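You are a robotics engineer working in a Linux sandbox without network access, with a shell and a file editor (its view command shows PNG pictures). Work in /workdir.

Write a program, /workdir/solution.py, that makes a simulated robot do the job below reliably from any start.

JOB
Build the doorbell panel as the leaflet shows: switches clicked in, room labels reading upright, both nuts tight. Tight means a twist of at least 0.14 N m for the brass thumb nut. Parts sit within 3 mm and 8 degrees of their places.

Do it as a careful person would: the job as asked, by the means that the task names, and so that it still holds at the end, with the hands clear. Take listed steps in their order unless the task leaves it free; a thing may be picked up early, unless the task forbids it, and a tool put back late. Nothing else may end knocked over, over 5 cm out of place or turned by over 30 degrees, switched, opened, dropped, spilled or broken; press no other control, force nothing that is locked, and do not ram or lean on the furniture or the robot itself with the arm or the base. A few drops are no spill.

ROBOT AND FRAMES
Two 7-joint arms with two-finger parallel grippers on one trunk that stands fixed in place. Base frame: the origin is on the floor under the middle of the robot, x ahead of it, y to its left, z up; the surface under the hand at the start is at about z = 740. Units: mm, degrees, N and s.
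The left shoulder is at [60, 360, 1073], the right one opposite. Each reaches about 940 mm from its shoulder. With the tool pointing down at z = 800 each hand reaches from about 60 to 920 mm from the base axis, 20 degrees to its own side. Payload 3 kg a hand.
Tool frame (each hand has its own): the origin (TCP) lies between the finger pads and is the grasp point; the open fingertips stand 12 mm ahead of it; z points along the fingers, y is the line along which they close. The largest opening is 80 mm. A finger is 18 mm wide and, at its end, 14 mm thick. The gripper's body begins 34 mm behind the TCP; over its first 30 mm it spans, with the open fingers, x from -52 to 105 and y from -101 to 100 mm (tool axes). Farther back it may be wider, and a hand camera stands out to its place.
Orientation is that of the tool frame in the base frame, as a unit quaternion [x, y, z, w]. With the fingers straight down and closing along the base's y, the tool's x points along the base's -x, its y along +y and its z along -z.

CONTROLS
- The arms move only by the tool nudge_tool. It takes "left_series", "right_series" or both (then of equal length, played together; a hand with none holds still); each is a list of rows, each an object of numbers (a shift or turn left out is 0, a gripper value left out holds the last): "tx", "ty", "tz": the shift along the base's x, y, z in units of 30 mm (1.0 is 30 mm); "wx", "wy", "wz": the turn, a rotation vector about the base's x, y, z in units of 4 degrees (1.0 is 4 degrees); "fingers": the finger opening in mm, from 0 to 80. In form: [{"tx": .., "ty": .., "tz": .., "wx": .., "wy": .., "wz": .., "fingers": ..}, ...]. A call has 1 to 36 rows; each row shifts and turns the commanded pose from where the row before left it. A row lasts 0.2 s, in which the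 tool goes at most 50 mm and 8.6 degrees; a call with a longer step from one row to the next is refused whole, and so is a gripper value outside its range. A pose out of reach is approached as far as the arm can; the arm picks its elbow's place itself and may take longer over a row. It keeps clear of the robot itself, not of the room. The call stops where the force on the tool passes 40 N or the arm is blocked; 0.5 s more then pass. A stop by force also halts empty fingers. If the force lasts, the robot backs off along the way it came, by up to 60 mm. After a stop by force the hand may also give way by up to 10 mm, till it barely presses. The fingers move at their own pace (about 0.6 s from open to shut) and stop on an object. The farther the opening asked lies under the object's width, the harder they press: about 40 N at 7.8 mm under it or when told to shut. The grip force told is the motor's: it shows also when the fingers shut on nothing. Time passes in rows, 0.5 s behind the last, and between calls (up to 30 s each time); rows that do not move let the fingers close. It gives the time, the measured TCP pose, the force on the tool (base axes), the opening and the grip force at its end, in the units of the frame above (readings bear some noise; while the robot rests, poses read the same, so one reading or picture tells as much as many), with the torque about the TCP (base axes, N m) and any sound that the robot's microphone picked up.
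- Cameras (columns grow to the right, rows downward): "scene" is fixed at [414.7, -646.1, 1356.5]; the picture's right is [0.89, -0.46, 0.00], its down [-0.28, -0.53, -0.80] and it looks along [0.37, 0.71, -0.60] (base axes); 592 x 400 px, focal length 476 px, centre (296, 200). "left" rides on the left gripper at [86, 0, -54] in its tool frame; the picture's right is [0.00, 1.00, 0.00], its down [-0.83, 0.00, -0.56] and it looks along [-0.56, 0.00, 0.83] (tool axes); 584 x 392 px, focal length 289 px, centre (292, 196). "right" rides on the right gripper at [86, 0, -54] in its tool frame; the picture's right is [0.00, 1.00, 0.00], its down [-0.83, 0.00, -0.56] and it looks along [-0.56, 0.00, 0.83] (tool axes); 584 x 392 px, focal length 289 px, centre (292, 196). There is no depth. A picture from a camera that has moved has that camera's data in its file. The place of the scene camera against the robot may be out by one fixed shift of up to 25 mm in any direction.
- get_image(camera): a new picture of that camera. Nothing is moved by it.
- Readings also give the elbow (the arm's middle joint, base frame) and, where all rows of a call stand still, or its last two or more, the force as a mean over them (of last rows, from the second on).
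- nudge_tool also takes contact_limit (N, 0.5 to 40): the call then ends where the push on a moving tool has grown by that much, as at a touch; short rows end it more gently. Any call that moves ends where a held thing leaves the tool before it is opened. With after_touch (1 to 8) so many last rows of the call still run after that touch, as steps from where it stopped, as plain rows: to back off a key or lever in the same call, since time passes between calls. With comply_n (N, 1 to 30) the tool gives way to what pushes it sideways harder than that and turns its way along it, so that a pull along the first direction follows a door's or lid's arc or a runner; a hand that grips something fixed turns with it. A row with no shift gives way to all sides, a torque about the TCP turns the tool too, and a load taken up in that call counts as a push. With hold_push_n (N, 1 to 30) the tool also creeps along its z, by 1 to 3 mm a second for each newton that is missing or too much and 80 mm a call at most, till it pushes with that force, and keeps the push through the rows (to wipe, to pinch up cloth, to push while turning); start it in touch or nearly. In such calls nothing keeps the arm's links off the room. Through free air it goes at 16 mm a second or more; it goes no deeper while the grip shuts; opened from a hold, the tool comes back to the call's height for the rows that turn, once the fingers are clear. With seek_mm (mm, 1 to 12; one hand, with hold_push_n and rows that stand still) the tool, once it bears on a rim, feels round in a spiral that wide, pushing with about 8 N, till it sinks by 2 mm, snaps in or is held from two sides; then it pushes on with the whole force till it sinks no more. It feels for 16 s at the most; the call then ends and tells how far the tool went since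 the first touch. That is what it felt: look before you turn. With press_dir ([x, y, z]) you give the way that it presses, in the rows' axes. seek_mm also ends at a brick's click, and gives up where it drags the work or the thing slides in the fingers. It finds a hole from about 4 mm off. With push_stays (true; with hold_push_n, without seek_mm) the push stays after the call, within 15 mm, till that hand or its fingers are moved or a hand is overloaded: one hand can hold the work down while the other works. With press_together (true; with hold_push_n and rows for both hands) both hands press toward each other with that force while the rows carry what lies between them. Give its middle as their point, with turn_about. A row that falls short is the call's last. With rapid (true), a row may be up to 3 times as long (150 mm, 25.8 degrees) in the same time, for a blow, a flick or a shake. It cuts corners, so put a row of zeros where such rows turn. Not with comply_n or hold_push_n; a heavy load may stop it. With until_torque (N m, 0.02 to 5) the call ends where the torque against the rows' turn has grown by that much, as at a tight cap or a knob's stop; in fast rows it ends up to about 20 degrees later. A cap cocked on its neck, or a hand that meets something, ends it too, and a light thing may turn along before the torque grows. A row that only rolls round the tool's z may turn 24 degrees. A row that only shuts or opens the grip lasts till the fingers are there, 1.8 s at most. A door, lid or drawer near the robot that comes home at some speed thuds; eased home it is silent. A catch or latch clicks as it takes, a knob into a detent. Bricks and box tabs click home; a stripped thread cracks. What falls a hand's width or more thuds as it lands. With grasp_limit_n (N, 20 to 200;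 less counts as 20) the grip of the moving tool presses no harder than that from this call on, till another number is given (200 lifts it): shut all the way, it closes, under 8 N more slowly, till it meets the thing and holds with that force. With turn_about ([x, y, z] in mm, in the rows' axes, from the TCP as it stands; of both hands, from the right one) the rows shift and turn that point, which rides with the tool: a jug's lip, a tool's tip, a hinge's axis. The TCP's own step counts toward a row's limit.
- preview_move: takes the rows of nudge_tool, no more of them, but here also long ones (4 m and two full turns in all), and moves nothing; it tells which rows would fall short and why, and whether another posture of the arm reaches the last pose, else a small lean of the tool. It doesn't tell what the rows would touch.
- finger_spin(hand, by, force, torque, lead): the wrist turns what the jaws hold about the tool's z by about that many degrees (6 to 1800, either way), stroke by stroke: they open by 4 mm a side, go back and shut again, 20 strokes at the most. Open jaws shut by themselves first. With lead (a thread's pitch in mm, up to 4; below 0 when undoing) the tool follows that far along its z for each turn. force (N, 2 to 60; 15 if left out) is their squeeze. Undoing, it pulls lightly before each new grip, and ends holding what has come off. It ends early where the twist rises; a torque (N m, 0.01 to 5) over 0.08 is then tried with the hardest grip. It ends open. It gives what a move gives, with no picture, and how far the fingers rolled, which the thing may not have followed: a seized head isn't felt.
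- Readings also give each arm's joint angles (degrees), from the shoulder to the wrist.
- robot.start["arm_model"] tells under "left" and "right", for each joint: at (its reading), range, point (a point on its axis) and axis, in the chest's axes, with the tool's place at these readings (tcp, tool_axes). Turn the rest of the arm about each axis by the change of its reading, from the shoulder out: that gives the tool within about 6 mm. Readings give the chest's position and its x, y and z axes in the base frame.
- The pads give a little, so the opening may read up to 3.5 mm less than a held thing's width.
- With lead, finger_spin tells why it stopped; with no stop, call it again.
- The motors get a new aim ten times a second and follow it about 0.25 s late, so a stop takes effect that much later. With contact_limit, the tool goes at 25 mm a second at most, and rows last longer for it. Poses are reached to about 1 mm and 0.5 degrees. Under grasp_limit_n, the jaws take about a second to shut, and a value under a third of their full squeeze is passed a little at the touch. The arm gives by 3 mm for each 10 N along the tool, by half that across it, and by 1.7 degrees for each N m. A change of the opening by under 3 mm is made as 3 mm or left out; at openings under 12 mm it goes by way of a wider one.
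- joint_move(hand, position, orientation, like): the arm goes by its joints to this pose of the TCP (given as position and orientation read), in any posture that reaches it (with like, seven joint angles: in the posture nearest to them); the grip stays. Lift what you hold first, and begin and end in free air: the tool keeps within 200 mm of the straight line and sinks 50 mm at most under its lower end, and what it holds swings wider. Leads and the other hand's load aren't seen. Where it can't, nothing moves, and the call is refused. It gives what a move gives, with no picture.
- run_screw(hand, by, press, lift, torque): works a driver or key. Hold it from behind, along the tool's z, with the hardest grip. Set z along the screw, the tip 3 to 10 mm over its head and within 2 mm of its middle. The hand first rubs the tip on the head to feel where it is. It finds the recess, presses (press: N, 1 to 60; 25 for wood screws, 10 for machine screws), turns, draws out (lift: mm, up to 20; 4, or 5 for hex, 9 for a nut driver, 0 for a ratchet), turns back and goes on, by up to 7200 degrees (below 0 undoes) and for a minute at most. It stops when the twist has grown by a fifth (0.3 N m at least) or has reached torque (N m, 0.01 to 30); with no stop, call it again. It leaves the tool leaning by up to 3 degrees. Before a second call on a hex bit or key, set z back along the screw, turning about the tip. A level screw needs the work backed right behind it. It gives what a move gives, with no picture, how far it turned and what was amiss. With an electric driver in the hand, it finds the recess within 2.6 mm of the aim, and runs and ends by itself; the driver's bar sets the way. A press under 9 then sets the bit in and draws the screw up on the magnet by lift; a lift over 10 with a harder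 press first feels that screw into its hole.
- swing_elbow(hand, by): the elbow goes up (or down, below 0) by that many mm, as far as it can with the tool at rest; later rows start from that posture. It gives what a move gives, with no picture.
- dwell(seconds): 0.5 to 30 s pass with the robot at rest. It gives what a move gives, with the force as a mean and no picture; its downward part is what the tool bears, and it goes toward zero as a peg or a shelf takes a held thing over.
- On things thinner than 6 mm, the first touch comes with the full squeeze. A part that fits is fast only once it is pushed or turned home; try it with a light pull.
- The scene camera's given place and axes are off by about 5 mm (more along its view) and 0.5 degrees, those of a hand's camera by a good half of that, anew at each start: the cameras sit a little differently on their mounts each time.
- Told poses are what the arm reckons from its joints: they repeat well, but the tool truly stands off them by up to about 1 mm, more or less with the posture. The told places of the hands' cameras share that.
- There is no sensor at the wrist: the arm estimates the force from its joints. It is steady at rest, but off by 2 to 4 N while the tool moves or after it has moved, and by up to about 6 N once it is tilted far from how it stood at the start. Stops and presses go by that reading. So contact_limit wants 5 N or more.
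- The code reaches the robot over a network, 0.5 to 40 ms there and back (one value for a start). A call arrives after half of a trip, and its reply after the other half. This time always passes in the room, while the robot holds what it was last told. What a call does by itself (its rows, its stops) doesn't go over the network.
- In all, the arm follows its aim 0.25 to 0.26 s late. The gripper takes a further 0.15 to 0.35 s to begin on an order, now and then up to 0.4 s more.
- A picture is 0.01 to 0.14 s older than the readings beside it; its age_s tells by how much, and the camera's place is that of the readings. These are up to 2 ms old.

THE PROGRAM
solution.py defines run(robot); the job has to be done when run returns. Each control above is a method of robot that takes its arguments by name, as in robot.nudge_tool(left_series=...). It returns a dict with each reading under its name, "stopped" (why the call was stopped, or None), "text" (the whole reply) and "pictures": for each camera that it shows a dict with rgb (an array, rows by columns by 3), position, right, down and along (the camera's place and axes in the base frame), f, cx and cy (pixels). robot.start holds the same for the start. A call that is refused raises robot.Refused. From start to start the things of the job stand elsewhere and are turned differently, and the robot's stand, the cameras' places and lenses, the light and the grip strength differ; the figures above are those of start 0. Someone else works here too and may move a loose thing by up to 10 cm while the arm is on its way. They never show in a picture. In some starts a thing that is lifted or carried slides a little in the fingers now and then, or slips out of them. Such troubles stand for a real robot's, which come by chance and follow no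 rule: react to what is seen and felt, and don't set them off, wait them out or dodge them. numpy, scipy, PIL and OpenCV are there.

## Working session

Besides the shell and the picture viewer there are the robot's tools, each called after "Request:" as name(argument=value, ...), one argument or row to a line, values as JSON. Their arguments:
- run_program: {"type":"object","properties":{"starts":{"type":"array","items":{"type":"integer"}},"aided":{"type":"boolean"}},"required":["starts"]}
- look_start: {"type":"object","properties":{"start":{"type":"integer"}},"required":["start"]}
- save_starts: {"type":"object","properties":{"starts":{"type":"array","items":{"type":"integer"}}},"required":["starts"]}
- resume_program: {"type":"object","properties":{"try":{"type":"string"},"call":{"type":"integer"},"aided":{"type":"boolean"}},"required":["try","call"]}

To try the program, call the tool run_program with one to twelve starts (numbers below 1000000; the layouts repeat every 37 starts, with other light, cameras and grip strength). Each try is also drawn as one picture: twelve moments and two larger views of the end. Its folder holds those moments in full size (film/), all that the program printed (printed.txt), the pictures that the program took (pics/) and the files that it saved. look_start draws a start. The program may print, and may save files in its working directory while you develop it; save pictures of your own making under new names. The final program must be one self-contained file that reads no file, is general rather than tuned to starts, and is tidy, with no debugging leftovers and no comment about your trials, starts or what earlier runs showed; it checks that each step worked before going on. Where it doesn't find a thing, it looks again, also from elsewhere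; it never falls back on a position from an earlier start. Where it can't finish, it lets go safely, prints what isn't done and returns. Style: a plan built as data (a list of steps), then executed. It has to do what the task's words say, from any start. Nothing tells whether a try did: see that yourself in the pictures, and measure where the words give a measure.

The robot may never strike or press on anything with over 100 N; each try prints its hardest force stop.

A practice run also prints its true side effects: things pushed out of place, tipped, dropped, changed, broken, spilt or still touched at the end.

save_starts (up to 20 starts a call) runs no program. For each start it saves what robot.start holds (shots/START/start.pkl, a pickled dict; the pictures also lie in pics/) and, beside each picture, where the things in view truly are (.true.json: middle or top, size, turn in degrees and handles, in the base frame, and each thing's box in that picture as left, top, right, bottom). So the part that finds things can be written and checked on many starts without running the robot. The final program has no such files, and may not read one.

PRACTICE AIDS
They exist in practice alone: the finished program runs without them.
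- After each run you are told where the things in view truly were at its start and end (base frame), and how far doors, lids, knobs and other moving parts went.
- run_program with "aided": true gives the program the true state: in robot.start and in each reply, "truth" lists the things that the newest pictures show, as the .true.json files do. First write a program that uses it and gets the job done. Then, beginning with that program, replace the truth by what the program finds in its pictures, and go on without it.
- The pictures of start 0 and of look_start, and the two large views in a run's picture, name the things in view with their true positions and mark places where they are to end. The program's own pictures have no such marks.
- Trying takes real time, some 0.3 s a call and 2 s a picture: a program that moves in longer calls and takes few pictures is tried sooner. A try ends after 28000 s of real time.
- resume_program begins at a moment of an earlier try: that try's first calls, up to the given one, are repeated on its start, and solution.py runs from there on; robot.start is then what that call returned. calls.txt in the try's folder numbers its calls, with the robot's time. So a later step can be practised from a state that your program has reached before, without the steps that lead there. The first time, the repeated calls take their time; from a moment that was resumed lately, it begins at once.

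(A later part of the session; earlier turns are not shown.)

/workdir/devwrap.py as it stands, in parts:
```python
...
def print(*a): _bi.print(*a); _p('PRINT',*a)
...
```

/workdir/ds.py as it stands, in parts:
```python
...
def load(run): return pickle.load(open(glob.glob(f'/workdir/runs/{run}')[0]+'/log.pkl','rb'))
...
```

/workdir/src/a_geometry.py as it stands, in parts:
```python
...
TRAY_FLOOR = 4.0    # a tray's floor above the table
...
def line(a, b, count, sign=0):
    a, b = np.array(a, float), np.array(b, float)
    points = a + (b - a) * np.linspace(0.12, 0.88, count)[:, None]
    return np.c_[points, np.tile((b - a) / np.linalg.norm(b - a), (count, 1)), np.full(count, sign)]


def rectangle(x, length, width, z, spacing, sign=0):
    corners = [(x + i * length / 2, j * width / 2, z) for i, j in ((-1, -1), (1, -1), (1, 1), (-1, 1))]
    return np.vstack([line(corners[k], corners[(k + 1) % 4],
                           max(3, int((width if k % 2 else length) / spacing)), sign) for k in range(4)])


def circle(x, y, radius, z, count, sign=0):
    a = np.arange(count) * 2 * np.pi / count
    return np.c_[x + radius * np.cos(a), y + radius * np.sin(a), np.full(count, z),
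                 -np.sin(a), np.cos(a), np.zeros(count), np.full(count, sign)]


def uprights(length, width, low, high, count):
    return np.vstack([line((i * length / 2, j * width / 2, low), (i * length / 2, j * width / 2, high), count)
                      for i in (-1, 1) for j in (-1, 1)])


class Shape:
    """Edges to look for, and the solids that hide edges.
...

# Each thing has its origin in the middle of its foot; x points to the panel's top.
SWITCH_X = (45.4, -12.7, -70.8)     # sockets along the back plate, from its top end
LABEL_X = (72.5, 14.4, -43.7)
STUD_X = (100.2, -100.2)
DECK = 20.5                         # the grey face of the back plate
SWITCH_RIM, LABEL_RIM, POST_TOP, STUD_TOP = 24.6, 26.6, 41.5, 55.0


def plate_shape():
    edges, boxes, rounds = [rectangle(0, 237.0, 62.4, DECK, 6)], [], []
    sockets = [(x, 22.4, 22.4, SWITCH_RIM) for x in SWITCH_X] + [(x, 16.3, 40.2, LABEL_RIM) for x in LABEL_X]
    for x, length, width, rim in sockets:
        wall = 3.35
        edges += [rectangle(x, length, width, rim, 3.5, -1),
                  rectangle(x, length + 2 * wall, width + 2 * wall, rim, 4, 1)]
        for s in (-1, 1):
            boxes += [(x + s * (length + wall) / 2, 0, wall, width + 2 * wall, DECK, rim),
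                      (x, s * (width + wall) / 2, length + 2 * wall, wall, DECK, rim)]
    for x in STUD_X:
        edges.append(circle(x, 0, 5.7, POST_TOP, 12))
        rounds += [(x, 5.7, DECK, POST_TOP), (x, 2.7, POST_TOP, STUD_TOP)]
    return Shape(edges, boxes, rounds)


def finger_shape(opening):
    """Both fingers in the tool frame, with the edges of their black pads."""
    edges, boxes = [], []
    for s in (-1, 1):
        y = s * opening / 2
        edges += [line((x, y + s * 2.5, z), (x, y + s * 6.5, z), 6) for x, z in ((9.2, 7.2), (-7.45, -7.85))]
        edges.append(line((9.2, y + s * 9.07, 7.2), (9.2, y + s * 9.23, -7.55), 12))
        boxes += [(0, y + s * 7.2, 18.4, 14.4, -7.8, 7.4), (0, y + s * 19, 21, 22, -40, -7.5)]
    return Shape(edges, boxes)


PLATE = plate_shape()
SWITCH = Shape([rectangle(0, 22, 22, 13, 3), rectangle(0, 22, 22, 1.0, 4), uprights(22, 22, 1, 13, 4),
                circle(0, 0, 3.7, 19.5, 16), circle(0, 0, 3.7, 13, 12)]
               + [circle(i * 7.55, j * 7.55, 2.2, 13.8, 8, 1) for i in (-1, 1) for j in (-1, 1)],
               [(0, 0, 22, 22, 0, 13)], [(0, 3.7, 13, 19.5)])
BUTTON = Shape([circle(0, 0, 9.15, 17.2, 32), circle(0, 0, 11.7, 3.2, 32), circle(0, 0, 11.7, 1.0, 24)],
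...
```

```bash
cd /workdir && cat src/b_fitting.py && cat src/d_arm.py
```

```text
# ---------------------------------------------------------------- pictures and model fitting

class View:
    """A hand camera's picture, with the camera's and the tool's pose."""

    def __init__(self, picture, tool, mount, opening):
        self.rgb = picture["rgb"]
        self.focal = picture["f"]
        self.centre = np.array([picture["cx"], picture["cy"]]) - 0.5
        self.tool, self.opening = tool, opening
        self.camera = tool @ mount
        self.eye = self.camera[:3, 3]
        self.fingers = (finger_shape(opening), tool)
        self.tone = cv2.GaussianBlur(np.sqrt(self.rgb.astype(np.float32) + 4), (0, 0), 0.6)

    def project(self, points):
        local = (np.asarray(points, float) - self.eye) @ self.camera[:3, :3]
        return local[..., :2] / np.maximum(local[..., 2:], 1.0) * self.focal + self.centre

    def on_level(self, pixels, z):
        """Where the rays through these pixels meet the height z."""
        flat = (np.asarray(pixels, float) - self.centre) / self.focal
        rays = np.concatenate([flat, np.ones_like(flat[..., :1])], -1) @ self.camera[:3, :3].T
        return self.eye + rays * ((z - self.eye[2]) / np.minimum(rays[..., 2:], -1e-3))

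    def contains(self, pixels, border=4):
        size = np.array(self.rgb.shape[1::-1])
        return ((pixels > border) & (pixels < size - 1 - border)).all(-1)

    def sees(self, points, others=(), margin=1.0):
        """Which points are in the picture and hidden neither by the fingers nor by the others."""
        seen = self.contains(self.project(points))
        for shape, pose in (self.fingers, *others):
            back = inverse(pose)
            seen &= ~shape.hides(apply(back, points), apply(back, self.eye), margin)
        return seen

    def edges(self, shape, pose, others=()):
        """The shape's visible edge samples: points, pixels, pixel normals and signs."""
        eye = apply(inverse(pose), self.eye)
        samples = shape.outline(eye)
        samples = samples[~shape.hides(samples[:, :3], eye)]
        points = apply(pose, samples[:, :3])
        if pose is not self.tool and others is not None:
            seen = self.sees(points, others)
            samples, points = samples[seen], points[seen]
        pixels = self.project(points)
        along = self.project(points + 0.1 * samples[:, 3:6] @ pose[:3, :3].T) - pixels
        along /= np.linalg.norm(along, axis=1, keepdims=True) + 1e-9
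        return points, pixels, np.c_[along[:, 1], -along[:, 0]], samples[:, 6]


def sample(image, pixels):
    """The image's values at an array of pixels (rows by columns by 2)."""
    pixels = np.clip(pixels, -1e4, 1e4).astype(np.float32)
    return cv2.remap(image, pixels[..., 0], pixels[..., 1], cv2.INTER_LINEAR, borderMode=cv2.BORDER_REPLICATE)


def contrast(step, signs):
    """Strength of an edge from the change of colour across it."""
    return np.where(signs == 0, np.linalg.norm(step, axis=-1) / 1.7, step.mean(-1) * signs)


def nearest_edges(view, pixels, normals, signs, reach):
    """How far along its normal each sample finds an edge in the picture, and how strong that is."""
    offsets = np.arange(-reach - 1, reach + 1.1, 0.25)
    across = pixels[:, None] + offsets[:, None] * normals[:, None]
    along = np.c_[-normals[:, 1], normals[:, 0]][:, None]
    profile = sum(sample(view.tone, across + k * along) for k in (-1, 0, 1)) / 3
    strength = contrast(profile[:, 6:] - profile[:, :-6], signs[:, None])
    left, middle, right = strength[:, :-2], strength[:, 1:-1], strength[:, 2:]
    offsets = offsets[4:-4]
    peaks = np.sqrt(np.maximum(middle, 0)) * (middle >= left) * (middle > right)
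    best = (peaks * np.exp(-(offsets / reach) ** 2)).argmax(1)
    rows = np.arange(len(best))
    a, b, c = left[rows, best], middle[rows, best], right[rows, best]
    finer = np.clip(0.125 * (a - c) / np.minimum(a - 2 * b + c, -1e-6), -0.25, 0.25)
    return offsets[best] + finer, peaks[rows, best] ** 2


def fit(views, shape, pose, spread, others=(), reaches=(4, 3, 2, 1.5, 1.5), prior=None):
    """Draws the shape's pose onto the edges in the pictures.

    spread is how far the pose may be off the prior: mm along and degrees about the base axes.
    Gives the pose and the share of the visible samples that lie on an edge."""
    prior = pose if prior is None else prior
    stiffness = np.diag(1.0 / np.square(spread))
    share = 0.0
    for reach in reaches:
        slopes, gaps, weights = [], [], []
        for view in views:
            points, pixels, normals, signs = view.edges(shape, pose, others)
            if len(points) < 8:
                continue
            gap, strength = nearest_edges(view, pixels, normals, signs, reach)
            pull = np.stack([((view.project(points + 0.01 * axis) - pixels) * normals).sum(1) / 0.01
                             for axis in np.eye(3)], 1)
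            slopes.append(np.c_[pull, np.radians(np.cross(points - pose[:3, 3], pull))])
            gaps.append(gap)
            weights.append(np.clip((strength - 0.12) / 0.5, 0, 1))
        if not slopes:
            return pose, 0.0
        slope, gap, weight = np.vstack(slopes), np.concatenate(gaps), np.concatenate(weights)
        off, step, scale = step_between(prior, pose), np.zeros(6), max(0.5, reach / 3)
        for _ in range(8):
            w = weight / (1 + ((gap - slope @ step) / scale) ** 2)
            step = np.linalg.solve((slope.T * w) @ slope + stiffness, (slope.T * w) @ gap - stiffness @ off)
        pose = stepped(pose, step)
        share = float(np.mean((np.abs(gap - slope @ step) < 1.0) & (weight > 0.1)))
    return pose, share


def search(view, shape, pose, radius, spacing, turns=(0,), others=()):
    """The best of a grid of level shifts and turns of the pose, and its mean edge strength."""
    blur = max(0.5, 0.4 * spacing * view.focal / np.linalg.norm(pose[:3, 3] - view.eye))
    tone = cv2.GaussianBlur(view.tone, (0, 0), blur)
    ticks = np.arange(-radius, radius + 1e-6, spacing)
    shifts = np.array([(x, y, 0) for x in ticks for y in ticks])
    best = (pose, 0.0)
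    for turn in turns:
        trial = stepped(pose, [0, 0, 0, 0, 0, turn])
        points, _, normals, signs = view.edges(shape, trial, others)
        if len(points) < 8:
            continue
        pixels, across = view.project(points + shifts[:, None]), normals * (0.5 + blur)
        strength = contrast(sample(tone, pixels + across) - sample(tone, pixels - across), signs)
        scores = np.tanh(strength / 1.5).mean(1)
        if scores.max() > best[1]:
            best = (shifted(trial, *shifts[scores.argmax()]), float(scores.max()))
    return best


# ---------------------------------------------------------------- arms

DOWN = np.diag([-1.0, 1.0, -1.0, 1.0])      # the tool pointing down, its camera toward the robot
MOUNT = np.array([[0, -0.8263, -0.5632, 86.0], [1, 0, 0, 0], [0, -0.5632, 0.8263, -54.4], [0, 0, 0, 1]])
TIP = 12.0                                  # fingertips ahead of the TCP


def tool_pose(x, y, z, yaw=0.0, tilt=0.0):
    """The tool pointing down; a positive tilt swings the fingers away from the camera's side."""
    return frame(x, y, z, yaw) @ turned([0, -tilt, 0]) @ DOWN


class Hand:
    """One arm with its gripper and camera. It keeps track of the pose that the arm is aiming at."""

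    def __init__(self, robot, side):
        self.robot, self.side = robot, side
        self.outward = 1 if side == "left" else -1
        self.shoulder = np.array([60.0, 360.0 * self.outward, 1073.0])
        self.mount = MOUNT.copy()
        self.reply, self.aim, self.samples = robot.start, None, 0
        self.take(robot.start, None)

    def reading(self, name):
        return self.reply[f"{self.side}_{name}"]

    @property
    def opening(self):
        return self.reading("gripper_width")

    def take(self, reply, aim):
        """Notes a reply; the aim is drawn toward the readings, which scatter around it."""
        self.reply = reply
        self.pose = np.eye(4)
        self.pose[:3, :3] = Rotation.from_quat(self.reading("orientation")).as_matrix()
        self.pose[:3, 3] = self.reading("position")
        miss = None if aim is None else step_between(aim, self.pose)
        if miss is None or np.abs(miss).max() > 2.5:
            self.aim, self.samples = self.pose.copy(), 1
        else:
            self.samples = min(self.samples + 1, 8)
            self.aim = stepped(aim, miss / self.samples)
        return reply

    def yaw_of(self, pose):
        """The pose's heading, counted within the range of the wrist."""
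        middle = -70.0 * self.outward
        return middle + wrap(heading(pose) - middle)

    def margin(self, pose):
        """How many mm the arm has to spare at this pose; below 0 it is out of reach."""
        if abs(self.yaw_of(pose) + 70.0 * self.outward) > 145:
            return -1000.0
        axis = pose[:3, 2]
        reach = pose[:3, 3] - 207.0 * axis - self.shoulder
        along = reach @ axis
        return 716.0 - np.hypot(along, np.linalg.norm(reach - along * axis) - 88.0)

    def rows(self, start, end, pace):
        """Rows from one pose to another, at most pace mm long."""
        yaws = self.yaw_of(start), self.yaw_of(end)
        leans = [turn_of(frame(yaw=-yaw) @ pose @ DOWN) for yaw, pose in zip(yaws, (start, end))]
        turn = np.hypot(yaws[1] - yaws[0], np.linalg.norm(leans[1] - leans[0]))
        count = int(np.ceil(max(np.linalg.norm(end[:3, 3] - start[:3, 3]) / pace, turn / 7.5, 1)))
        poses = [frame(*(start[:3, 3] * (1 - t) + end[:3, 3] * t), yaws[0] * (1 - t) + yaws[1] * t)
                 @ turned(leans[0] * (1 - t) + leans[1] * t) @ DOWN for t in np.linspace(0, 1, count + 1)]
        steps = [step_between(a, b) / [30, 30, 30, 4, 4, 4] for a, b in zip(poses, poses[1:])]
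        return [dict(zip(("tx", "ty", "tz", "wx", "wy", "wz"), map(float, step))) for step in steps]

    def nudge(self, rows, **options):
        return self.robot.nudge_tool(**{f"{self.side}_series": rows}, **options)

    def move(self, *poses, pace=35.0, opening=None, **options):
        """Goes through the poses. Gives whether nothing stopped it."""
        rows = [row for a, b in zip((self.aim, *poses), poses) for row in self.rows(a, b, pace)]
        if opening is not None:
            rows[0]["fingers"] = float(opening)
        for first in range(0, len(rows), 36):
            reply = self.nudge(rows[first:first + 36], **options)
            if reply["stopped"]:
                self.take(reply, None)
                return False
        self.take(reply, poses[-1])
        return True

    def jaws(self, opening, **options):
        self.take(self.nudge([{"fingers": float(opening)}, {}], **options), self.aim)

    def look(self):
        picture = self.robot.get_image(camera=self.side)["pictures"][self.side]
        axes = np.column_stack([picture["right"], picture["down"], picture["along"]])
        tool = self.pose.copy()
        tool[:3, :3] = Rotation.from_matrix(axes @ MOUNT[:3, :3].T).as_matrix()
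        return View(picture, tool, self.mount, self.opening)

    def calibrate(self, view):
        """Corrects the camera's place on the hand by where it sees the finger pads."""
        pads, tries = view.fingers[0], []
        for depth in range(-15, 16, 3):
            start = shifted(view.tool, *(view.camera[:3, 2] * depth))
            points, pixels, normals, signs = view.edges(pads, start, None)
            for du in np.arange(-20, 21, 1.5):
                moved = pixels + np.c_[np.full(27, du), np.linspace(-19.5, 19.5, 27)][:, None]
                step = sample(view.tone, moved + 1.5 * normals) - sample(view.tone, moved - 1.5 * normals)
                scores = np.tanh(np.abs(step.mean(-1)) / 3).mean(1)
                slide = (moved - pixels)[scores.argmax(), 0] * (85.0 + depth) / view.focal
                tries.append((scores.max(), shifted(start, *(view.camera[:3, :2] @ slide))))
        start = max(tries, key=lambda entry: entry[0])[1]
        found, share = fit([view], pads, start, (10, 10, 10, 1e-3, 1e-3, 1e-3), None, (5, 4, 3, 2, 2))
        if share > 0.7:
            self.mount = inverse(found) @ view.camera
        return share > 0.7
```

```bash
cd /workdir && cat build.py devwrap.py ds.py lk.py bundle.py
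```

```text
import sys,glob
parts=sorted(glob.glob('/workdir/src/*.py'))
txt=''.join(open(p).read() for p in parts)
open('/workdir/core.py','w').write(txt)
for extra in sys.argv[1:]: txt+='\n\n'+open(extra).read()
open('/workdir/solution.py','w').write(txt)
import pickle as _pk, builtins as _bi
_tf=open('trace.txt','w')
def _p(*a): _bi.print(*a,file=_tf,flush=True)
def print(*a): _bi.print(*a); _p('PRINT',*a)
def _show(T): return '('+' '.join(f'{v:.2f}' for v in np.r_[T[:3,3],heading(T),lean(T)])+')'
def _fmt(v):
    if isinstance(v,np.ndarray): return _show(v) if v.shape==(4,4) else str(np.round(v,2).tolist()) if v.size<9 else '[..]'
    if isinstance(v,(float,np.floating)): return f'{v:.2f}'
    if isinstance(v,(tuple,list)): return '['+', '.join(map(_fmt,v[:8]))+']'
    for a in('name','side'):
        if hasattr(v,a): return getattr(v,a)+(_show(v.pose) if a=='name' and hasattr(v,'pose') else '')
    if hasattr(v,'kind') and hasattr(v,'pose'): return v.kind.name+_show(v.pose)
    if type(v).__name__=='Shape': return [k for k,s in globals().items() if s is v][:1][0] if any(s is v for s in globals().values()) else 'shape'
    return str(v) if isinstance(v,(int,str,bool,np.bool_,type(None))) else type(v).__name__
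def _trace(f,name,args=True):
    def g(*a,**k):
        if args is True: _p('>',name,*[_fmt(x) for x in a[1:]])
        try: r=f(*a,**k)
        except Exception as e: _p('<',name,'RAISED',repr(e)); raise
        if r is not None or args is not True: _p('<',name,_fmt(a[1]) if args=='one' else '',_fmt(r))
        return r
    return g
for _c in('Builder',):
    if _c in globals():
        for _n,_f in list(vars(globals()[_c]).items()):
            if callable(_f) and not _n.startswith('_'): setattr(globals()[_c],_n,_trace(_f,_n))
fit=_trace(fit,'   fit','one')
class _Rec:
    def __init__(s,robot):
        s.r=robot; s.start=robot.start; s.Refused=robot.Refused; s.log=[('start',{},s.strip(robot.start))]; s.n=0
    def strip(s,o):
        o=dict(o); o['pictures']={k:{a:(cv2.imencode('.png',b,[16,1])[1].tobytes() if a=='rgb' else b) for a,b in v.items()} for k,v in o.get('pictures',{}).items()}; return o
    def __getattr__(s,name):
        def call(**kw):
            s.n+=1
            try: o=getattr(s.r,name)(**kw)
            except s.r.Refused as e:
                _p(f'   #{s.n} {name} REFUSED {e}'); s.log.append((name,kw,str(e))); raise
            s.log.append((name,kw,s.strip(o)))
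            if name=='preview_move': _p(f'   #{s.n} preview',o['text'][:300])
            elif name=='get_image': _p(f'   #{s.n} look')
            else:
                h=kw.get('hand') or ('left' if 'left_series' in kw else 'right' if 'right_series' in kw else getattr(s,'h','left')); s.h=h
                opt={k:v for k,v in kw.items() if 'series' not in k and k!='hand'}
                std=('left_','right_','chest','clock','left joints','right joints')
                extra=[l.replace('; the commanded pose','|').split('|')[0] for l in o['text'].split('\n') if not l.startswith(std)]
                _p(f"   #{s.n} t{o['clock']} {name[:5]} {h[0]} {o[h+'_position']} F{o[h+'_ft_force']} w{o[h+'_gripper_width']} g{o[h+'_grip_force']}",opt or '',' | '.join(extra)[:300])
            return o
        return call
    def save(s): _pk.dump(s.log,open('log.pkl','wb'))
_run=run
def run(robot):
    r=_Rec(robot)
    try: _run(r)
    finally: r.save()
"""views(run) -> list of (call no, side, View, truth list) from a run's log.pkl, with the cameras calibrated as in the program"""
import pickle,glob,cv2,numpy as np,re
from core import *
from mont import mont
class Fake:
    def __init__(s,start): s.start=start
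    def get_image(s,camera): return s.next
def dec(o):
    o=dict(o); o['pictures']={k:{a:(cv2.imdecode(np.frombuffer(b,np.uint8),1) if a=='rgb' else b) for a,b in v.items()} for k,v in o['pictures'].items()}; return o
def load(run): return pickle.load(open(glob.glob(f'/workdir/runs/{run}')[0]+'/log.pkl','rb'))
def views(run,only=None):
    log=load(run); rb=Fake(log[0][2]); H={s:Hand(rb,s) for s in('left','right')}; done=set(); out=[]
    for i,(n,kw,o) in enumerate(log[1:],1):
        if isinstance(o,str) or n=='preview_move': continue
        if n!='get_image':
            for h in H.values(): h.take(o,None)
            continue
        s=kw['camera']
        if s=='scene' or (only is not None and s in done and i not in only): continue
        rb.next=dec(o); v=H[s].look()
        if s not in done:
            if H[s].calibrate(v): done.add(s)
            v=H[s].look()
        if only is None or i in only: out.append((i,s,v,o.get('truth')))
    return out
def tpose(t): return frame(t['centre'][0],t['centre'][1],t['foot_top_z'][0],t['yaw']+90)
def bright(v): return np.clip((v.rgb[:,:,::-1]/255.)**.7*255,0,255).astype(np.uint8).copy()
def overlay(v,shape,pose,half=70,scale=4,others=()):
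    _,px,_,_=v.edges(shape,pose,others); c=v.project(apply(pose,[0,0,10]))
    M=np.array([[scale,0,(half-c[0])*scale],[0,scale,(half-c[1])*scale]])
    im=cv2.warpAffine(bright(v),M,(2*half*scale,2*half*scale),flags=cv2.INTER_CUBIC)
    for p in px@M[:,:2].T+M[:,2]: cv2.circle(im,tuple(int(round(a*16)) for a in p),20,(255,0,255),-1,cv2.LINE_AA,4)
    return im
# lk.py RUN cols scale callnumbers...  -> v/a.png
import sys
from ds import *
log=load(sys.argv[1]); ims=[]
for n in sys.argv[4:]:
    o=dec(log[int(n)][2]); ims.append(np.clip((list(o['pictures'].values())[0]['rgb'][:,:,::-1]/255.)**.7*255,0,255).astype(np.uint8).copy())
mont(ims,'v/a.png',int(sys.argv[2]),float(sys.argv[3]),sys.argv[4:])
from ds import *
import sys
P=dict(sw=22,sh=12.5,sr=3.7,st=19,sd=7.55,sdr=2.2,sdz=13.2, br=9.15,bt=17,fr=11.7,fz=2.8, nr=10.95,nl=4.5,nh=14.1,
 ll=15.8,lw=39.9,lh=16.9,l2=12.3,w2=34.8,h2=23.9, cl=230.4,cw=56.6,cr=9.2,csl=12.7,csw=35.5,chr=3.0,cz=24,
 sx=-12.7,lx=14.4,pitch=58.1,stud=100.2,dl=237,dw=62.4,dz=21,srim=25.1,lrim=27.1,si=22.4,li=16.3,lj=40.2,wall=3.35,pr=5.7,pz=42,wl=256,ww=110,wz=17,tl=260,tw=200,tz=12)
def rect(x,l,w,z,n,m,sign=0):
    c=[(x+i*l/2,j*w/2,z) for i,j in((-1,-1),(1,-1),(1,1),(-1,1))]
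    return np.vstack([line(c[k],c[(k+1)%4],m if k%2 else n,sign) for k in range(4)])
def shapes(p,name):
    class q: pass
    q.__dict__; g=type('g',(),p)
    if name=='bell switch': return Shape([rect(0,g.sw,g.sw,g.sh,7,7),rect(0,g.sw,g.sw,0,5,5),uprights(g.sw,g.sw,0,g.sh,4),circle(0,0,g.sr,g.st,16),circle(0,0,g.sr,g.sh,12)]+[circle(i*g.sd,j*g.sd,g.sdr,g.sdz,8,1) for i in(-1,1) for j in(-1,1)],[(0,0,g.sw,g.sw,0,g.sh)],[(0,g.sr,g.sh,g.st)])
    if name=='bell button': return Shape([circle(0,0,g.br,g.bt,32),circle(0,0,g.fr,g.fz,32),circle(0,0,g.br,g.fz,24),circle(0,0,g.fr,0,24)],rounds=[(0,g.br,g.fz,g.bt),(0,g.fr,0,g.fz)])
    if 'nut' in name: return Shape([circle(0,0,g.nr,g.nh,36),circle(0,0,g.nr,g.nl,36)],rounds=[(0,g.nr,g.nl,g.nh)])
    if 'label' in name: return Shape([rect(0,g.ll,g.lw,g.lh,5,13),rect(0,g.ll,g.lw,0,5,13),uprights(g.ll,g.lw,0,g.lh,6),rect(0,g.l2,g.w2,g.h2,4,13),uprights(g.l2,g.w2,g.lh,g.h2,3)],[(0,0,g.ll,g.lw,0,g.lh),(0,0,g.l2,g.w2,0,g.h2)])
    SX=[g.sx+k*g.pitch for k in(1,0,-1)];LX=[g.lx+k*g.pitch for k in(1,0,-1)]
    if name=='bell cover': return Shape([rect(0,g.cl,g.cw,g.cz,46,11)]+[circle(x,0,g.cr,g.cz,20,-1) for x in SX]+[rect(x,g.csl,g.csw,g.cz,3,10,-1) for x in LX]+[circle(x,0,g.chr,g.cz,10,-1) for x in(g.stud,-g.stud)],[(0,0,230,56,0,g.cz)])
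    if 'tray' in name: return Shape([rect(0,g.tl,g.tw,g.tz,20,15)])
    e,b,r=[rect(0,g.dl,g.dw,g.dz,39,10)],[],[]
    for x,l,w,rim,n,m in[(x,g.si,g.si,g.srim,6,6) for x in SX]+[(x,g.li,g.lj,g.lrim,4,11) for x in LX]:
        e+=[rect(x,l,w,rim,n,m,-1),rect(x,l+2*g.wall,w+2*g.wall,rim,n+1,m,1)]
        for s in(-1,1): b+=[(x+s*(l+g.wall)/2,0,g.wall,w+2*g.wall,g.dz,rim),(x,s*(w+g.wall)/2,l+2*g.wall,g.wall,g.dz,rim)]
    for x in(g.stud,-g.stud): e.append(circle(x,0,g.pr,g.pz,12)); r+=[(x,g.pr,g.dz,g.pz),(x,2.7,g.pz,55)]
    return Shape(e,b,r)
keys=list(P); obs=[]; idx={}; sig=[]
def var(k,s):
    if k not in idx: idx[k]=len(sig); sig.extend(s)
    return idx[k]
var('shape',[1.0]*len(keys)); var('gauge',[3,3,3])
for s in (3,5,9,13,17,22,25,27,31,33,34,12):
    for i,side,v,tr in views(f'013_start{s}'):
        if v.tool[2,3]>860: continue
        for t in tr:
            if 'tray' in t['name']: continue
            T=tpose(t); big=t['name'] in('bell cover','bell back plate')
            if apart(T,v.tool)>(90 if big else 45): continue
            obs.append((v,t['name'],T,var((s,t['name'],tuple(t['centre'])),[.3,.3,.3]),var((s,side),[.7,.7,.7]),var((s,i),[.3,.3,.25])))
sig=np.array(sig); x=np.zeros(len(sig)); x[len(keys)+2]=1.2; print(len(obs),len(x))
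for it,reach in enumerate((6,4,3,2,2,1.5,1.5)):
    H=np.diag(1/sig**2); g=-x/sig**2; p={k:P[k]+x[n] for n,k in enumerate(keys)}; cache={}; sh_=[]
    for v,name,T,io,ic,iv in obs:
        if name not in cache: cache[name]=[shapes(p,name)]+[shapes({**p,k:p[k]+.01},name) for k in keys]
        S=cache[name][0]; Ry=frame(yaw=heading(v.tool))[:3,:3]; ig=len(keys)
        pose=stepped(T,np.r_[Ry@(x[ic:ic+3]+x[ig:ig+3])+x[iv:iv+3]+[x[io],x[io+1],0],0,0,x[io+2]])
        eye=apply(inverse(pose),v.eye); sm=S.outline(eye); W=apply(pose,sm[:,:3]); m=~S.hides(sm[:,:3],eye)&v.sees(W)
        if m.sum()<20: continue
        pts,px,nr,sg=v.edges(S,pose); gap,st=nearest_edges(v,px,nr,sg,reach)
        pull=np.stack([((v.project(pts+.01*a)-px)*nr).sum(1)/.01 for a in np.eye(3)],1)
        Js=np.zeros((len(px),len(keys)))
        for n,S2 in enumerate(cache[name][1:]):
            o=S2.outline(eye)
            if o.shape==sm.shape: Js[:,n]=(((o-sm)[m,:3]@pose[:3,:3].T)*pull).sum(1)/.01
        J=np.c_[Js,pull@Ry,pull[:,:2],np.radians(np.cross(pts-pose[:3,3],pull)[:,2]),pull@Ry,pull]
        I=np.r_[np.arange(ig+3),io:io+3,ic:ic+3,iv:iv+3]
        w=np.clip((st-.12)/.5,0,1)/(1+(gap/max(.6,reach/2.5))**2)*1.0
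        H[np.ix_(I,I)]+=(J.T*w)@J; g[I]+=(J.T*w)@gap; sh_.append(np.mean(abs(gap)<1))
    x+=np.linalg.solve(H,g); print(it,np.mean(sh_).round(3),x[ig:ig+3].round(2))
print({k:round(P[k]+x[n],2) for n,k in enumerate(keys)})
for side in('left','right'):
    a=np.array([x[i:i+3] for k,i in idx.items() if len(k)==2 and k[1]==side]); print(side,a.mean(0).round(2),a.std(0).round(2))
```

```bash
cd /workdir && python3 - <<'E'
from ds import *
log=load('013_start3')
for t in log[5][2]['truth']: print(t)
E
cat t2.py; cat exp4.py; cat mont.py
```

```text
{'name': 'bell back plate', 'centre': [805.0, -75.0, 768.0], 'size': [110.0, 256.0, 55.0], 'yaw': -80.0, 'tilt': 0, 'foot_top_z': [740.0, 795.0]}
{'name': 'bell button', 'centre': [845.0, 263.0, 749.0], 'size': [23.0, 23.0, 19.0], 'yaw': -41.0, 'tilt': 0, 'foot_top_z': [740.0, 759.0]}
{'name': 'red room label', 'centre': [750.0, -242.0, 756.0], 'size': [40.0, 16.0, 24.0], 'yaw': -81.0, 'tilt': 0, 'foot_top_z': [744.0, 768.0]}
{'name': 'bell button', 'centre': [795.0, 120.0, 753.0], 'size': [23.0, 23.0, 19.0], 'yaw': 90.0, 'tilt': 0, 'foot_top_z': [744.0, 763.0]}
{'name': 'yellow room label', 'centre': [681.0, -254.0, 756.0], 'size': [40.0, 16.0, 24.0], 'yaw': -81.0, 'tilt': 0, 'foot_top_z': [744.0, 768.0]}
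{'name': 'bell button', 'centre': [795.0, 62.0, 753.0], 'size': [23.0, 23.0, 19.0], 'yaw': 90.0, 'tilt': 0, 'foot_top_z': [744.0, 763.0]}
{'name': 'blue room label', 'centre': [819.0, -231.0, 756.0], 'size': [40.0, 16.0, 24.0], 'yaw': -81.0, 'tilt': 0, 'foot_top_z': [744.0, 768.0]}
{'name': 'bell cover', 'centre': [764.0, -327.0, 756.0], 'size': [56.0, 230.0, 24.0], 'yaw': -81.0, 'tilt': 0, 'foot_top_z': [744.0, 768.0]}
{'name': 'bell switch', 'centre': [796.0, 238.0, 750.0], 'size': [22.0, 22.0, 20.0], 'yaw': 22.0, 'tilt': 0, 'foot_top_z': [740.0, 760.0]}
{'name': 'bell switch', 'centre': [720.0, 120.0, 754.0], 'size': [22.0, 22.0, 20.0], 'yaw': -90.0, 'tilt': 0, 'foot_top_z': [744.0, 764.0]}
{'name': 'bell switch', 'centre': [720.0, 62.0, 754.0], 'size': [22.0, 22.0, 20.0], 'yaw': -90.0, 'tilt': 0, 'foot_top_z': [744.0, 764.0]}
{'name': 'brass thumb nut', 'centre': [870.0, 160.0, 752.0], 'size': [22.0, 22.0, 16.0], 'yaw': 90.0, 'tilt': 0, 'foot_top_z': [744.0, 760.0]}
{'name': 'brass thumb nut', 'centre': [870.0, 80.0, 752.0], 'size': [22.0, 22.0, 16.0], 'yaw': 90.0, 'tilt': 0, 'foot_top_z': [744.0, 760.0]}
{'name': 'teal switch tray', 'centre': [795.0, 120.0, 746.0], 'size': [200.0, 260.0, 12.0], 'yaw': -90.0, 'tilt': 0, 'foot_top_z': [740.0, 752.0]}
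{'name': 'teal cover tray', 'centre': [758.0, -292.0, 746.0], 'size': [200.0, 260.0, 12.0], 'yaw': -81.0, 'tilt': 0, 'foot_top_z': [740.0, 752.0]}
from ds import *
def colours(rgb):
    red,green,blue=cv2.split(cv2.GaussianBlur(rgb.astype(np.float32),(0,0),0.7)+4)
    r,b,v=np.log(red/green),np.log(blue/green),np.maximum(np.maximum(red,green),blue)
    return dict(
      table=(r>0.0)&(r<0.33)&(b<-0.13)&(b>-0.8)&(v>70),
      teal=(r<-0.35)&(np.abs(b)<0.25),
      brown=(r>=0.31)&(r<0.6)&(b<-0.4)&(v<190),
      grey=(np.abs(r)<0.22)&(b>-0.16+0.3*r)&(b<0.2)&(v>75),
      dark=(v<62)&(r>-0.45),
      gold=(b<-0.9)&(r<0.31),
      orange=(r>0.55)&(r<1.25)&(b<-0.35)&(v>60),
      red=(r>0.95)&(b>-1.0),
      blue=(b>0.3)&(r<-0.3))
COL=dict(table=(150,190,220),teal=(130,130,0),brown=(20,70,120),grey=(255,255,255),dark=(90,0,90),gold=(0,220,255),orange=(0,130,255),red=(0,0,255),blue=(255,0,0))
def paint(rgb):
    im=np.zeros_like(rgb)
    for k,m in colours(rgb).items(): im[m]=COL[k]
    return im
if __name__=='__main__':
    ims=[];lab=[]
    for s in (3,5,9,13,17,25,27,31,33,34):
        for i,side,v,t in views(f'013_start{s}',(5,27)): ims.append(paint(v.rgb)[:300]);lab.append(f'{s} {i}')
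    mont(ims,'v/a.png',4,0.85,lab)
def run(robot):
    L,R=Hand(robot,'left'),Hand(robot,'right')
    for h in(L,R): h.calibrate(h.look())
    th={}
    def note(r):
        for t in r['truth']: th[(t['name'],tuple(t['centre']))]=t
    note(robot.start)
    R.move(tool_pose(480,-400,980))
    for h in(L,R):
        o=h.outward
        h.move(tool_pose(595,170*o,1010)); note(robot.get_image(camera=h.side))
        h.move(tool_pose(680,200*o,930)); h.look()
        T=list(th.values())
        mine=[t for t in T if 'tray' not in t['name'] and 'plate' not in t['name'] and (('label' in t['name'] or 'cover' in t['name'])==(h is R))]
        mine.sort(key=lambda t:-t['centre'][1]); seen=set()
        for t in mine:
            if t['name'] in seen: continue
            seen.add(t['name']); x,y,_=t['centre']
            yaw=wrap(t['yaw']+90,90) if t['name'].split()[-1] not in('nut','button') else 0
            p=tool_pose(x,y,815,yaw)
            while h.margin(p)<3: p=shifted(p,-3)
            h.move(shifted(p,z=25),p,opening=80 if 'cover' in t['name'] else 60); h.look()
            h.move(shifted(p,z=-32)); h.look(); h.move(shifted(p,z=25))
        pl=[t for t in T if 'plate' in t['name']][0]
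        p=tool_pose(min(pl['centre'][0],760),pl['centre'][1],850,0)
        while h.margin(p)<3: p=shifted(p,-3)
        h.move(p); h.look()
        h.move(tool_pose(480,400*o,980),opening=80)
import sys,cv2,numpy as np
def mont(files,out,cols=3,scale=1.0,labels=None):
    ims=[cv2.imread(f) if isinstance(f,str) else f for f in files]
    h=max(i.shape[0] for i in ims);w=max(i.shape[1] for i in ims)
    rows=(len(ims)+cols-1)//cols
    M=np.zeros((rows*h,cols*w,3),np.uint8)
    for k,i in enumerate(ims):
        i=i.copy()
        if labels: cv2.putText(i,str(labels[k]),(3,14),0,0.5,(0,255,255),1)
        M[(k//cols)*h:(k//cols)*h+i.shape[0],(k%cols)*w:(k%cols)*w+i.shape[1]]=i
    if scale!=1: M=cv2.resize(M,None,fx=scale,fy=scale,interpolation=cv2.INTER_CUBIC if scale>1 else cv2.INTER_AREA)
    cv2.imwrite(out,M)
if __name__=='__main__':
    mont(sys.argv[4:],sys.argv[1],int(sys.argv[2]),float(sys.argv[3]))
```

View /workdir/start0/pics/000_scene.png

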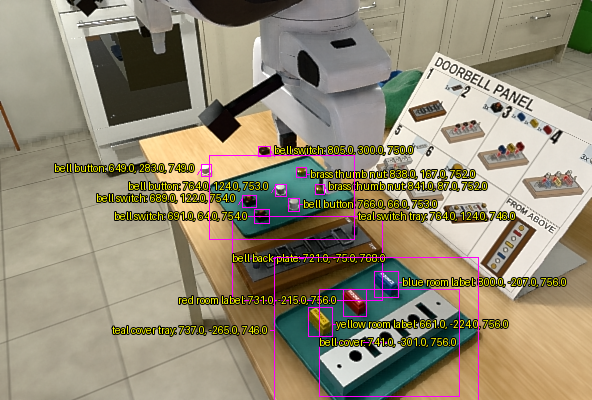

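```bash
cd /workdir && sed -i "s/if 'tray' in t\['name'\]: continue/if 'tray' in t['name'] or 'foot_top_z' not in t: continue/" bundle.py && python3 - <<'E'
from ds import *
for s in (3,5,9,13,17,22,25,27,31,33,34,12):
    log=load(f'013_start{s}')
    seen=set()
    for n,kw,o in log:
        if isinstance(o,dict):
            for t in o.get('truth',[]):
                if 'foot_top_z' not in t and t['name'] not in seen: seen.add(t['name']); print(s,t)
E
time python3 bundle.py
```

```text
13 {'name': 'green t-shirt', 'centre': [1238.0, 429.0, 786.0], 'corners': [[1151.0, 343.0, 808.0], [1334.0, 327.0, 755.0], [1319.0, 524.0, 745.0], [1193.0, 546.0, 750.0]], 'top_z': 881.0, 'own_corners': [[1337.0, 386.0, 742.0], [1305.0, 405.0, 741.0], [1335.0, 469.0, 771.0], [1335.0, 455.0, 744.0]], 'lies_open': 0.12, 'neck': [1180.0, 450.0, 819.0]}
17 {'name': 'green t-shirt', 'centre': [1238.0, 429.0, 786.0], 'corners': [[1151.0, 343.0, 808.0], [1334.0, 327.0, 755.0], [1319.0, 524.0, 745.0], [1193.0, 546.0, 750.0]], 'top_z': 881.0, 'own_corners': [[1337.0, 386.0, 742.0], [1305.0, 405.0, 741.0], [1335.0, 469.0, 771.0], [1335.0, 455.0, 744.0]], 'lies_open': 0.12, 'neck': [1180.0, 450.0, 819.0]}
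25 {'name': 'green t-shirt', 'centre': [1238.0, 429.0, 786.0], 'corners': [[1151.0, 344.0, 808.0], [1333.0, 327.0, 755.0], [1319.0, 524.0, 745.0], [1193.0, 547.0, 750.0]], 'top_z': 881.0, 'own_corners': [[1337.0, 387.0, 742.0], [1305.0, 405.0, 741.0], [1335.0, 469.0, 771.0], [1334.0, 455.0, 744.0]], 'lies_open': 0.12, 'neck': [1180.0, 451.0, 819.0]}
34 {'name': 'green t-shirt', 'centre': [1238.0, 429.0, 786.0], 'corners': [[1151.0, 343.0, 808.0], [1334.0, 327.0, 755.0], [1319.0, 524.0, 745.0], [1193.0, 546.0, 750.0]], 'top_z': 881.0, 'own_corners': [[1337.0, 386.0, 742.0], [1305.0, 405.0, 741.0], [1335.0, 469.0, 771.0], [1335.0, 455.0, 744.0]], 'lies_open': 0.12, 'neck': [1180.0, 450.0, 819.0]}
219 984
0 0.445 [0.21 0.01 1.82]
1 0.743 [0.29 0.02 2.43]
2 0.861 [0.3  0.02 2.71]
3 0.908 [0.3  0.02 2.77]
4 0.925 [0.29 0.02 2.8 ]
5 0.937 [0.31 0.02 2.79]
6 0.938 [0.32 0.02 2.77]
{'sw': np.float64(21.99), 'sh': np.float64(11.32), 'sr': np.float64(3.57), 'st': np.float64(17.58), 'sd': np.float64(7.52), 'sdr': np.float64(2.11), 'sdz': np.float64(12.03), 'br': np.float64(9.17), 'bt': np.float64(14.41), 'fr': np.float64(11.75), 'fz': np.float64(0.28), 'nr': np.float64(11.1), 'nl': np.float64(3.23), 'nh': np.float64(12.17), 'll': np.float64(16.13), 'lw': np.float64(40.05), 'lh': np.float64(16.8), 'l2': np.float64(12.9), 'w2': np.float64(34.93), 'h2': np.float64(22.35), 'cl': np.float64(230.4), 'cw': np.float64(56.4), 'cr': np.float64(9.56), 'csl': np.float64(13.61), 'csw': np.float64(36.23), 'chr': np.float64(3.07), 'cz': np.float64(23.03), 'sx': np.float64(-12.59), 'lx': np.float64(14.49), 'pitch': np.float64(58.17), 'stud': np.float64(100.33), 'dl': np.float64(236.92), 'dw': np.float64(61.81), 'dz': np.float64(19.71), 'srim': np.float64(23.44), 'lrim': np.float64(25.38), 'si': np.float64(22.66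), 'li': np.float64(16.67), 'lj': np.float64(40.63), 'wall': np.float64(3.0), 'pr': np.float64(5.85), 'pz': np.float64(40.12), 'wl': np.float64(256.0), 'ww': np.float64(110.0), 'wz': np.float64(17.0), 'tl': np.float64(260.0), 'tw': np.float64(200.0), 'tz': np.float64(12.0)}
left [0.21 0.1  0.11] [0.39 0.49 0.75]
right [-0.21 -0.1  -0.09] [0.21 0.39 0.43]
real	0m18.963s
user	0m29.897s
sys	0m0.674s
```

```bash
cd /workdir && python3 lk.py 013_start17 3 0.85 5 7 9 16 21 24 27 31 48
```

```text
(no output)
```

View /workdir/v/a.png

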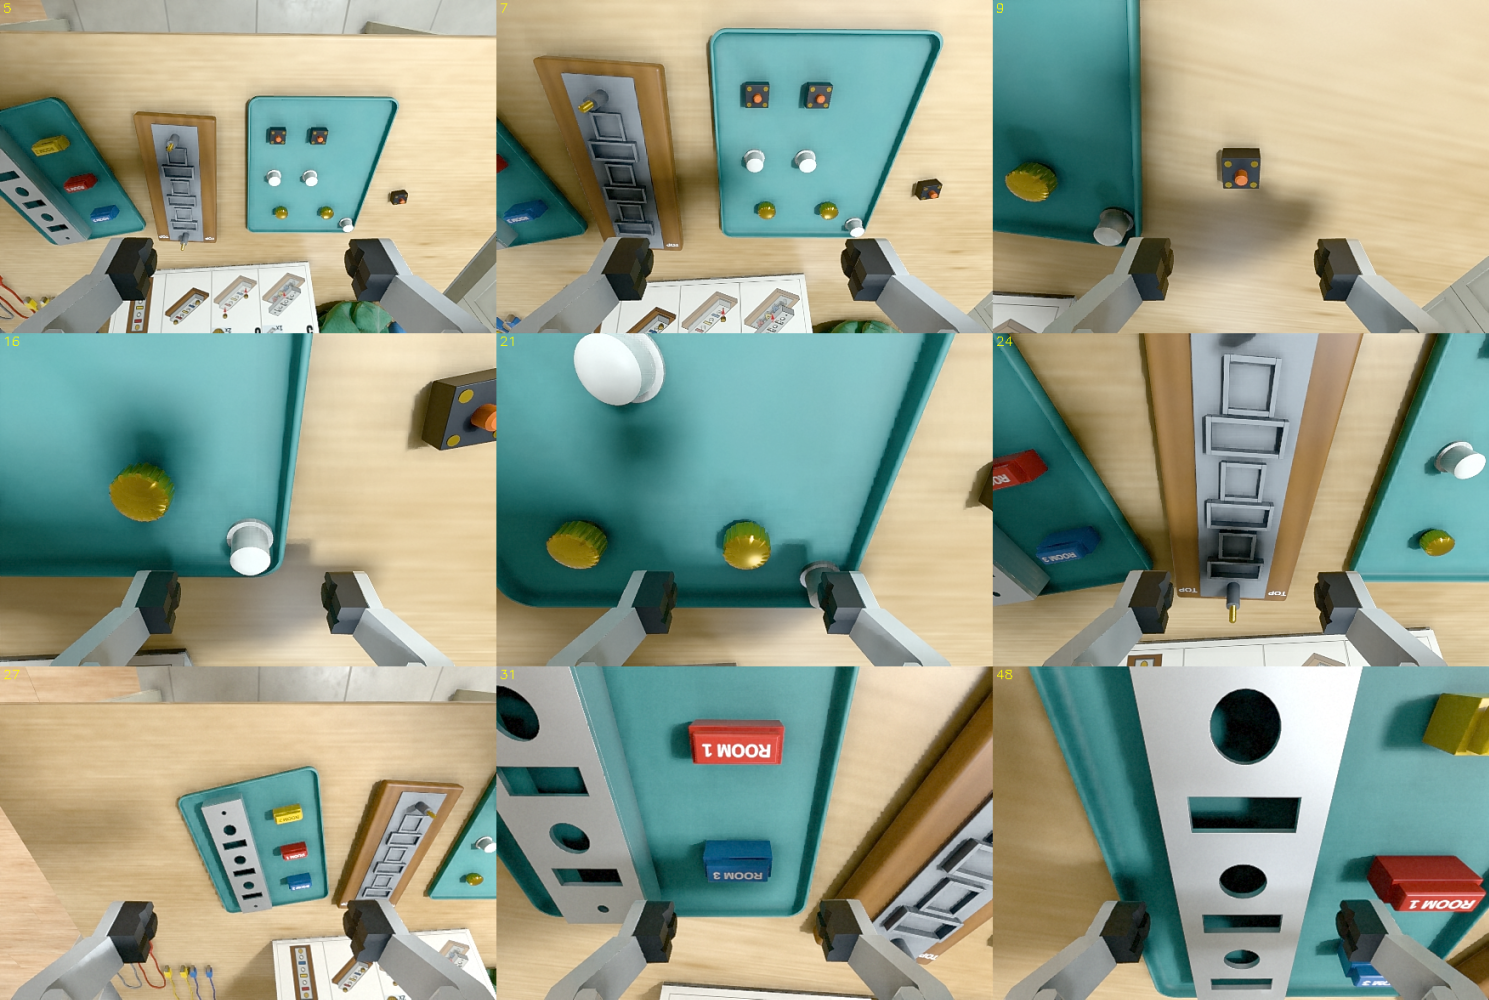

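```bash
cd /workdir && python3 - <<'E'
p='src/a_geometry.py'; s=open(p).read()
i=s.index("# Each thing has its origin")
s=s[:i]+'''# Each thing has its origin in the middle of its foot; x points to the panel's top.
SWITCH_X = (45.6, -12.6, -70.8)     # sockets along the back plate, from its top end
LABEL_X = (72.7, 14.5, -43.7)
STUD_X = (100.3, -100.3)
WOOD, DECK = 17.0, 21.0             # heights of the back plate's board and of its grey face
SWITCH_RIM, LABEL_RIM, POST_TOP, STUD_TOP = 24.8, 26.8, 41.5, 55.0


def plate_shape():
    edges, boxes, rounds = [rectangle(0, 237.0, 61.8, DECK, 6)], [], []
    sockets = [(x, 22.7, 22.7, SWITCH_RIM) for x in SWITCH_X] + [(x, 16.7, 40.6, LABEL_RIM) for x in LABEL_X]
    for x, length, width, rim in sockets:
        wall = 3.0
        edges += [rectangle(x, length, width, rim, 3.5, -1),
                  rectangle(x, length + 2 * wall, width + 2 * wall, rim, 4, 1)]
        for s in (-1, 1):
            boxes += [(x + s * (length + wall) / 2, 0, wall, width + 2 * wall, DECK, rim),
                      (x, s * (width + wall) / 2, length + 2 * wall, wall, DECK, rim)]
    for x in STUD_X:
        edges.append(circle(x, 0, 5.85, POST_TOP, 12))
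        rounds += [(x, 5.85, DECK, POST_TOP), (x, 2.7, POST_TOP, STUD_TOP)]
    return Shape(edges, boxes + [(0, 0, 256, 110, 0, WOOD), (0, 0, 237, 61.8, WOOD, DECK)], rounds)


def finger_shape(opening):
    """Both fingers in the tool frame, with the edges of their black pads."""
    edges, boxes = [], []
    for s in (-1, 1):
        y = s * opening / 2
        edges += [line((x, y + s * 2.5, z), (x, y + s * 6.5, z), 6) for x, z in ((9.5, 8.6), (-7.15, -6.45))]
        edges.append(line((9.5, y + s * 9.07, 8.6), (9.5, y + s * 9.23, -6.15), 12))
        boxes += [(0.3, y + s * 7.2, 18.4, 14.4, -6.4, 8.8), (0.3, y + s * 19, 21, 22, -40, -6.1)]
    return Shape(edges, boxes)


PLATE = plate_shape()
TRAY = Shape([rectangle(0, 260, 200, 12, 10)], [(0, 0, 260, 200, 0, TRAY_FLOOR)]
             + [(s * 127, 0, 6, 200, 0, 12) for s in (-1, 1)] + [(0, s * 97, 260, 6, 0, 12) for s in (-1, 1)])
SWITCH = Shape([rectangle(0, 22, 22, 12.7, 3), rectangle(0, 22, 22, 1.4, 4), uprights(22, 22, 1, 12.7, 4),
                circle(0, 0, 3.6, 19, 16), circle(0, 0, 3.6, 12.7, 12)]
               + [circle(i * 7.5, j * 7.5, 2.1, 13.4, 8, 1) for i in (-1, 1) for j in (-1, 1)],
               [(0, 0, 22, 22, 0, 12.7)], [(0, 3.6, 12.7, 19)])
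BUTTON = Shape([circle(0, 0, 9.15, 15.8, 32), circle(0, 0, 11.75, 1.8, 32), circle(0, 0, 9.15, 1.8, 24)],
               rounds=[(0, 9.15, 1.8, 15.8), (0, 11.75, 0, 1.8)])
NUT = Shape([circle(0, 0, 11.1, 13.6, 36), circle(0, 0, 11.1, 4.6, 36)], rounds=[(0, 11.1, 4.6, 13.6)])
LABEL = Shape([rectangle(0, 16.1, 40, 18.2, 3), rectangle(0, 16.1, 40, 1.4, 3), uprights(16.1, 40, 1, 18.2, 6),
               rectangle(0, 12.9, 34.9, 23.8, 2.5), uprights(12.9, 34.9, 18.2, 23.8, 3)],
              [(0, 0, 16.1, 40, 0, 18.2), (0, 0, 12.9, 34.9, 0, 23.8)])
COVER = Shape([rectangle(0, 230.4, 56.4, 24.4, 5)]
              + [circle(x, 0, 9.55, 24.4, 20, -1) for x in SWITCH_X]
              + [rectangle(x, 13.6, 36.2, 24.4, 3.5, -1) for x in LABEL_X]
              + [circle(x, 0, 3.05, 24.4, 10, -1) for x in STUD_X],
              [(0, 0, 230.4, 56.4, 0, 24.4)])
'''
open(p,'w').write(s)
E
python3 build.py; cat t3.py
```

```text
from ds import *
import collections
# refit statistics of the part models at close range against the truth
SH={'bell switch':SWITCH,'bell button':BUTTON,'brass thumb nut':NUT,'red room label':LABEL,'blue room label':LABEL,'yellow room label':LABEL,'bell cover':COVER,'bell back plate':PLATE}
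D=collections.defaultdict(list); ims=collections.defaultdict(list)
for s in (3,5,9,13,17,22,25,27,31,33,34,12):
    for i,side,v,tr in views(f'013_start{s}'):
        if v.tool[2,3]>860: continue
        for t in tr:
            if t['name'] not in SH: continue
            P=tpose(t); sh=SH[t['name']]
            if apart(P,v.tool)>(60 if sh is PLATE else 20): continue
            p,sc=search(v,sh,shifted(P,z=1),3,.75,(-2,0,2))
            p,share=fit([v],sh,p,(5,5,3,.05,.05,3 if sh not in(NUT,BUTTON) else .01))
            d=frame(yaw=-heading(v.tool))[:3,:3]@(p[:3,3]-P[:3,3])
            D[t['name'],side,round(v.tool[2,3]/10)*10 if v.tool[2,3]<800 else 820].append(np.r_[d,wrap(heading(p)-heading(P)),sc,share])
            if v.tool[2,3]<800 and sh not in(COVER,PLATE): ims[t['name']].append(overlay(v,sh,p,62 if sh is LABEL else 40,3 if sh is LABEL else 5))
for k in sorted(D):
    a=np.array(D[k]); print(f'{str(k):40s}',len(a),'mean',a.mean(0).round(2),'sd',a.std(0).round(2)[:4],'min',a.min(0).round(2)[4:])
mont(sum([ims[k][:5] for k in('bell switch','bell button','brass thumb nut')],[])+ims['red room label'][:2]+ims['blue room label'][:1]+ims['yellow room label'][:2],'v/a.png',5,0.95)
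```

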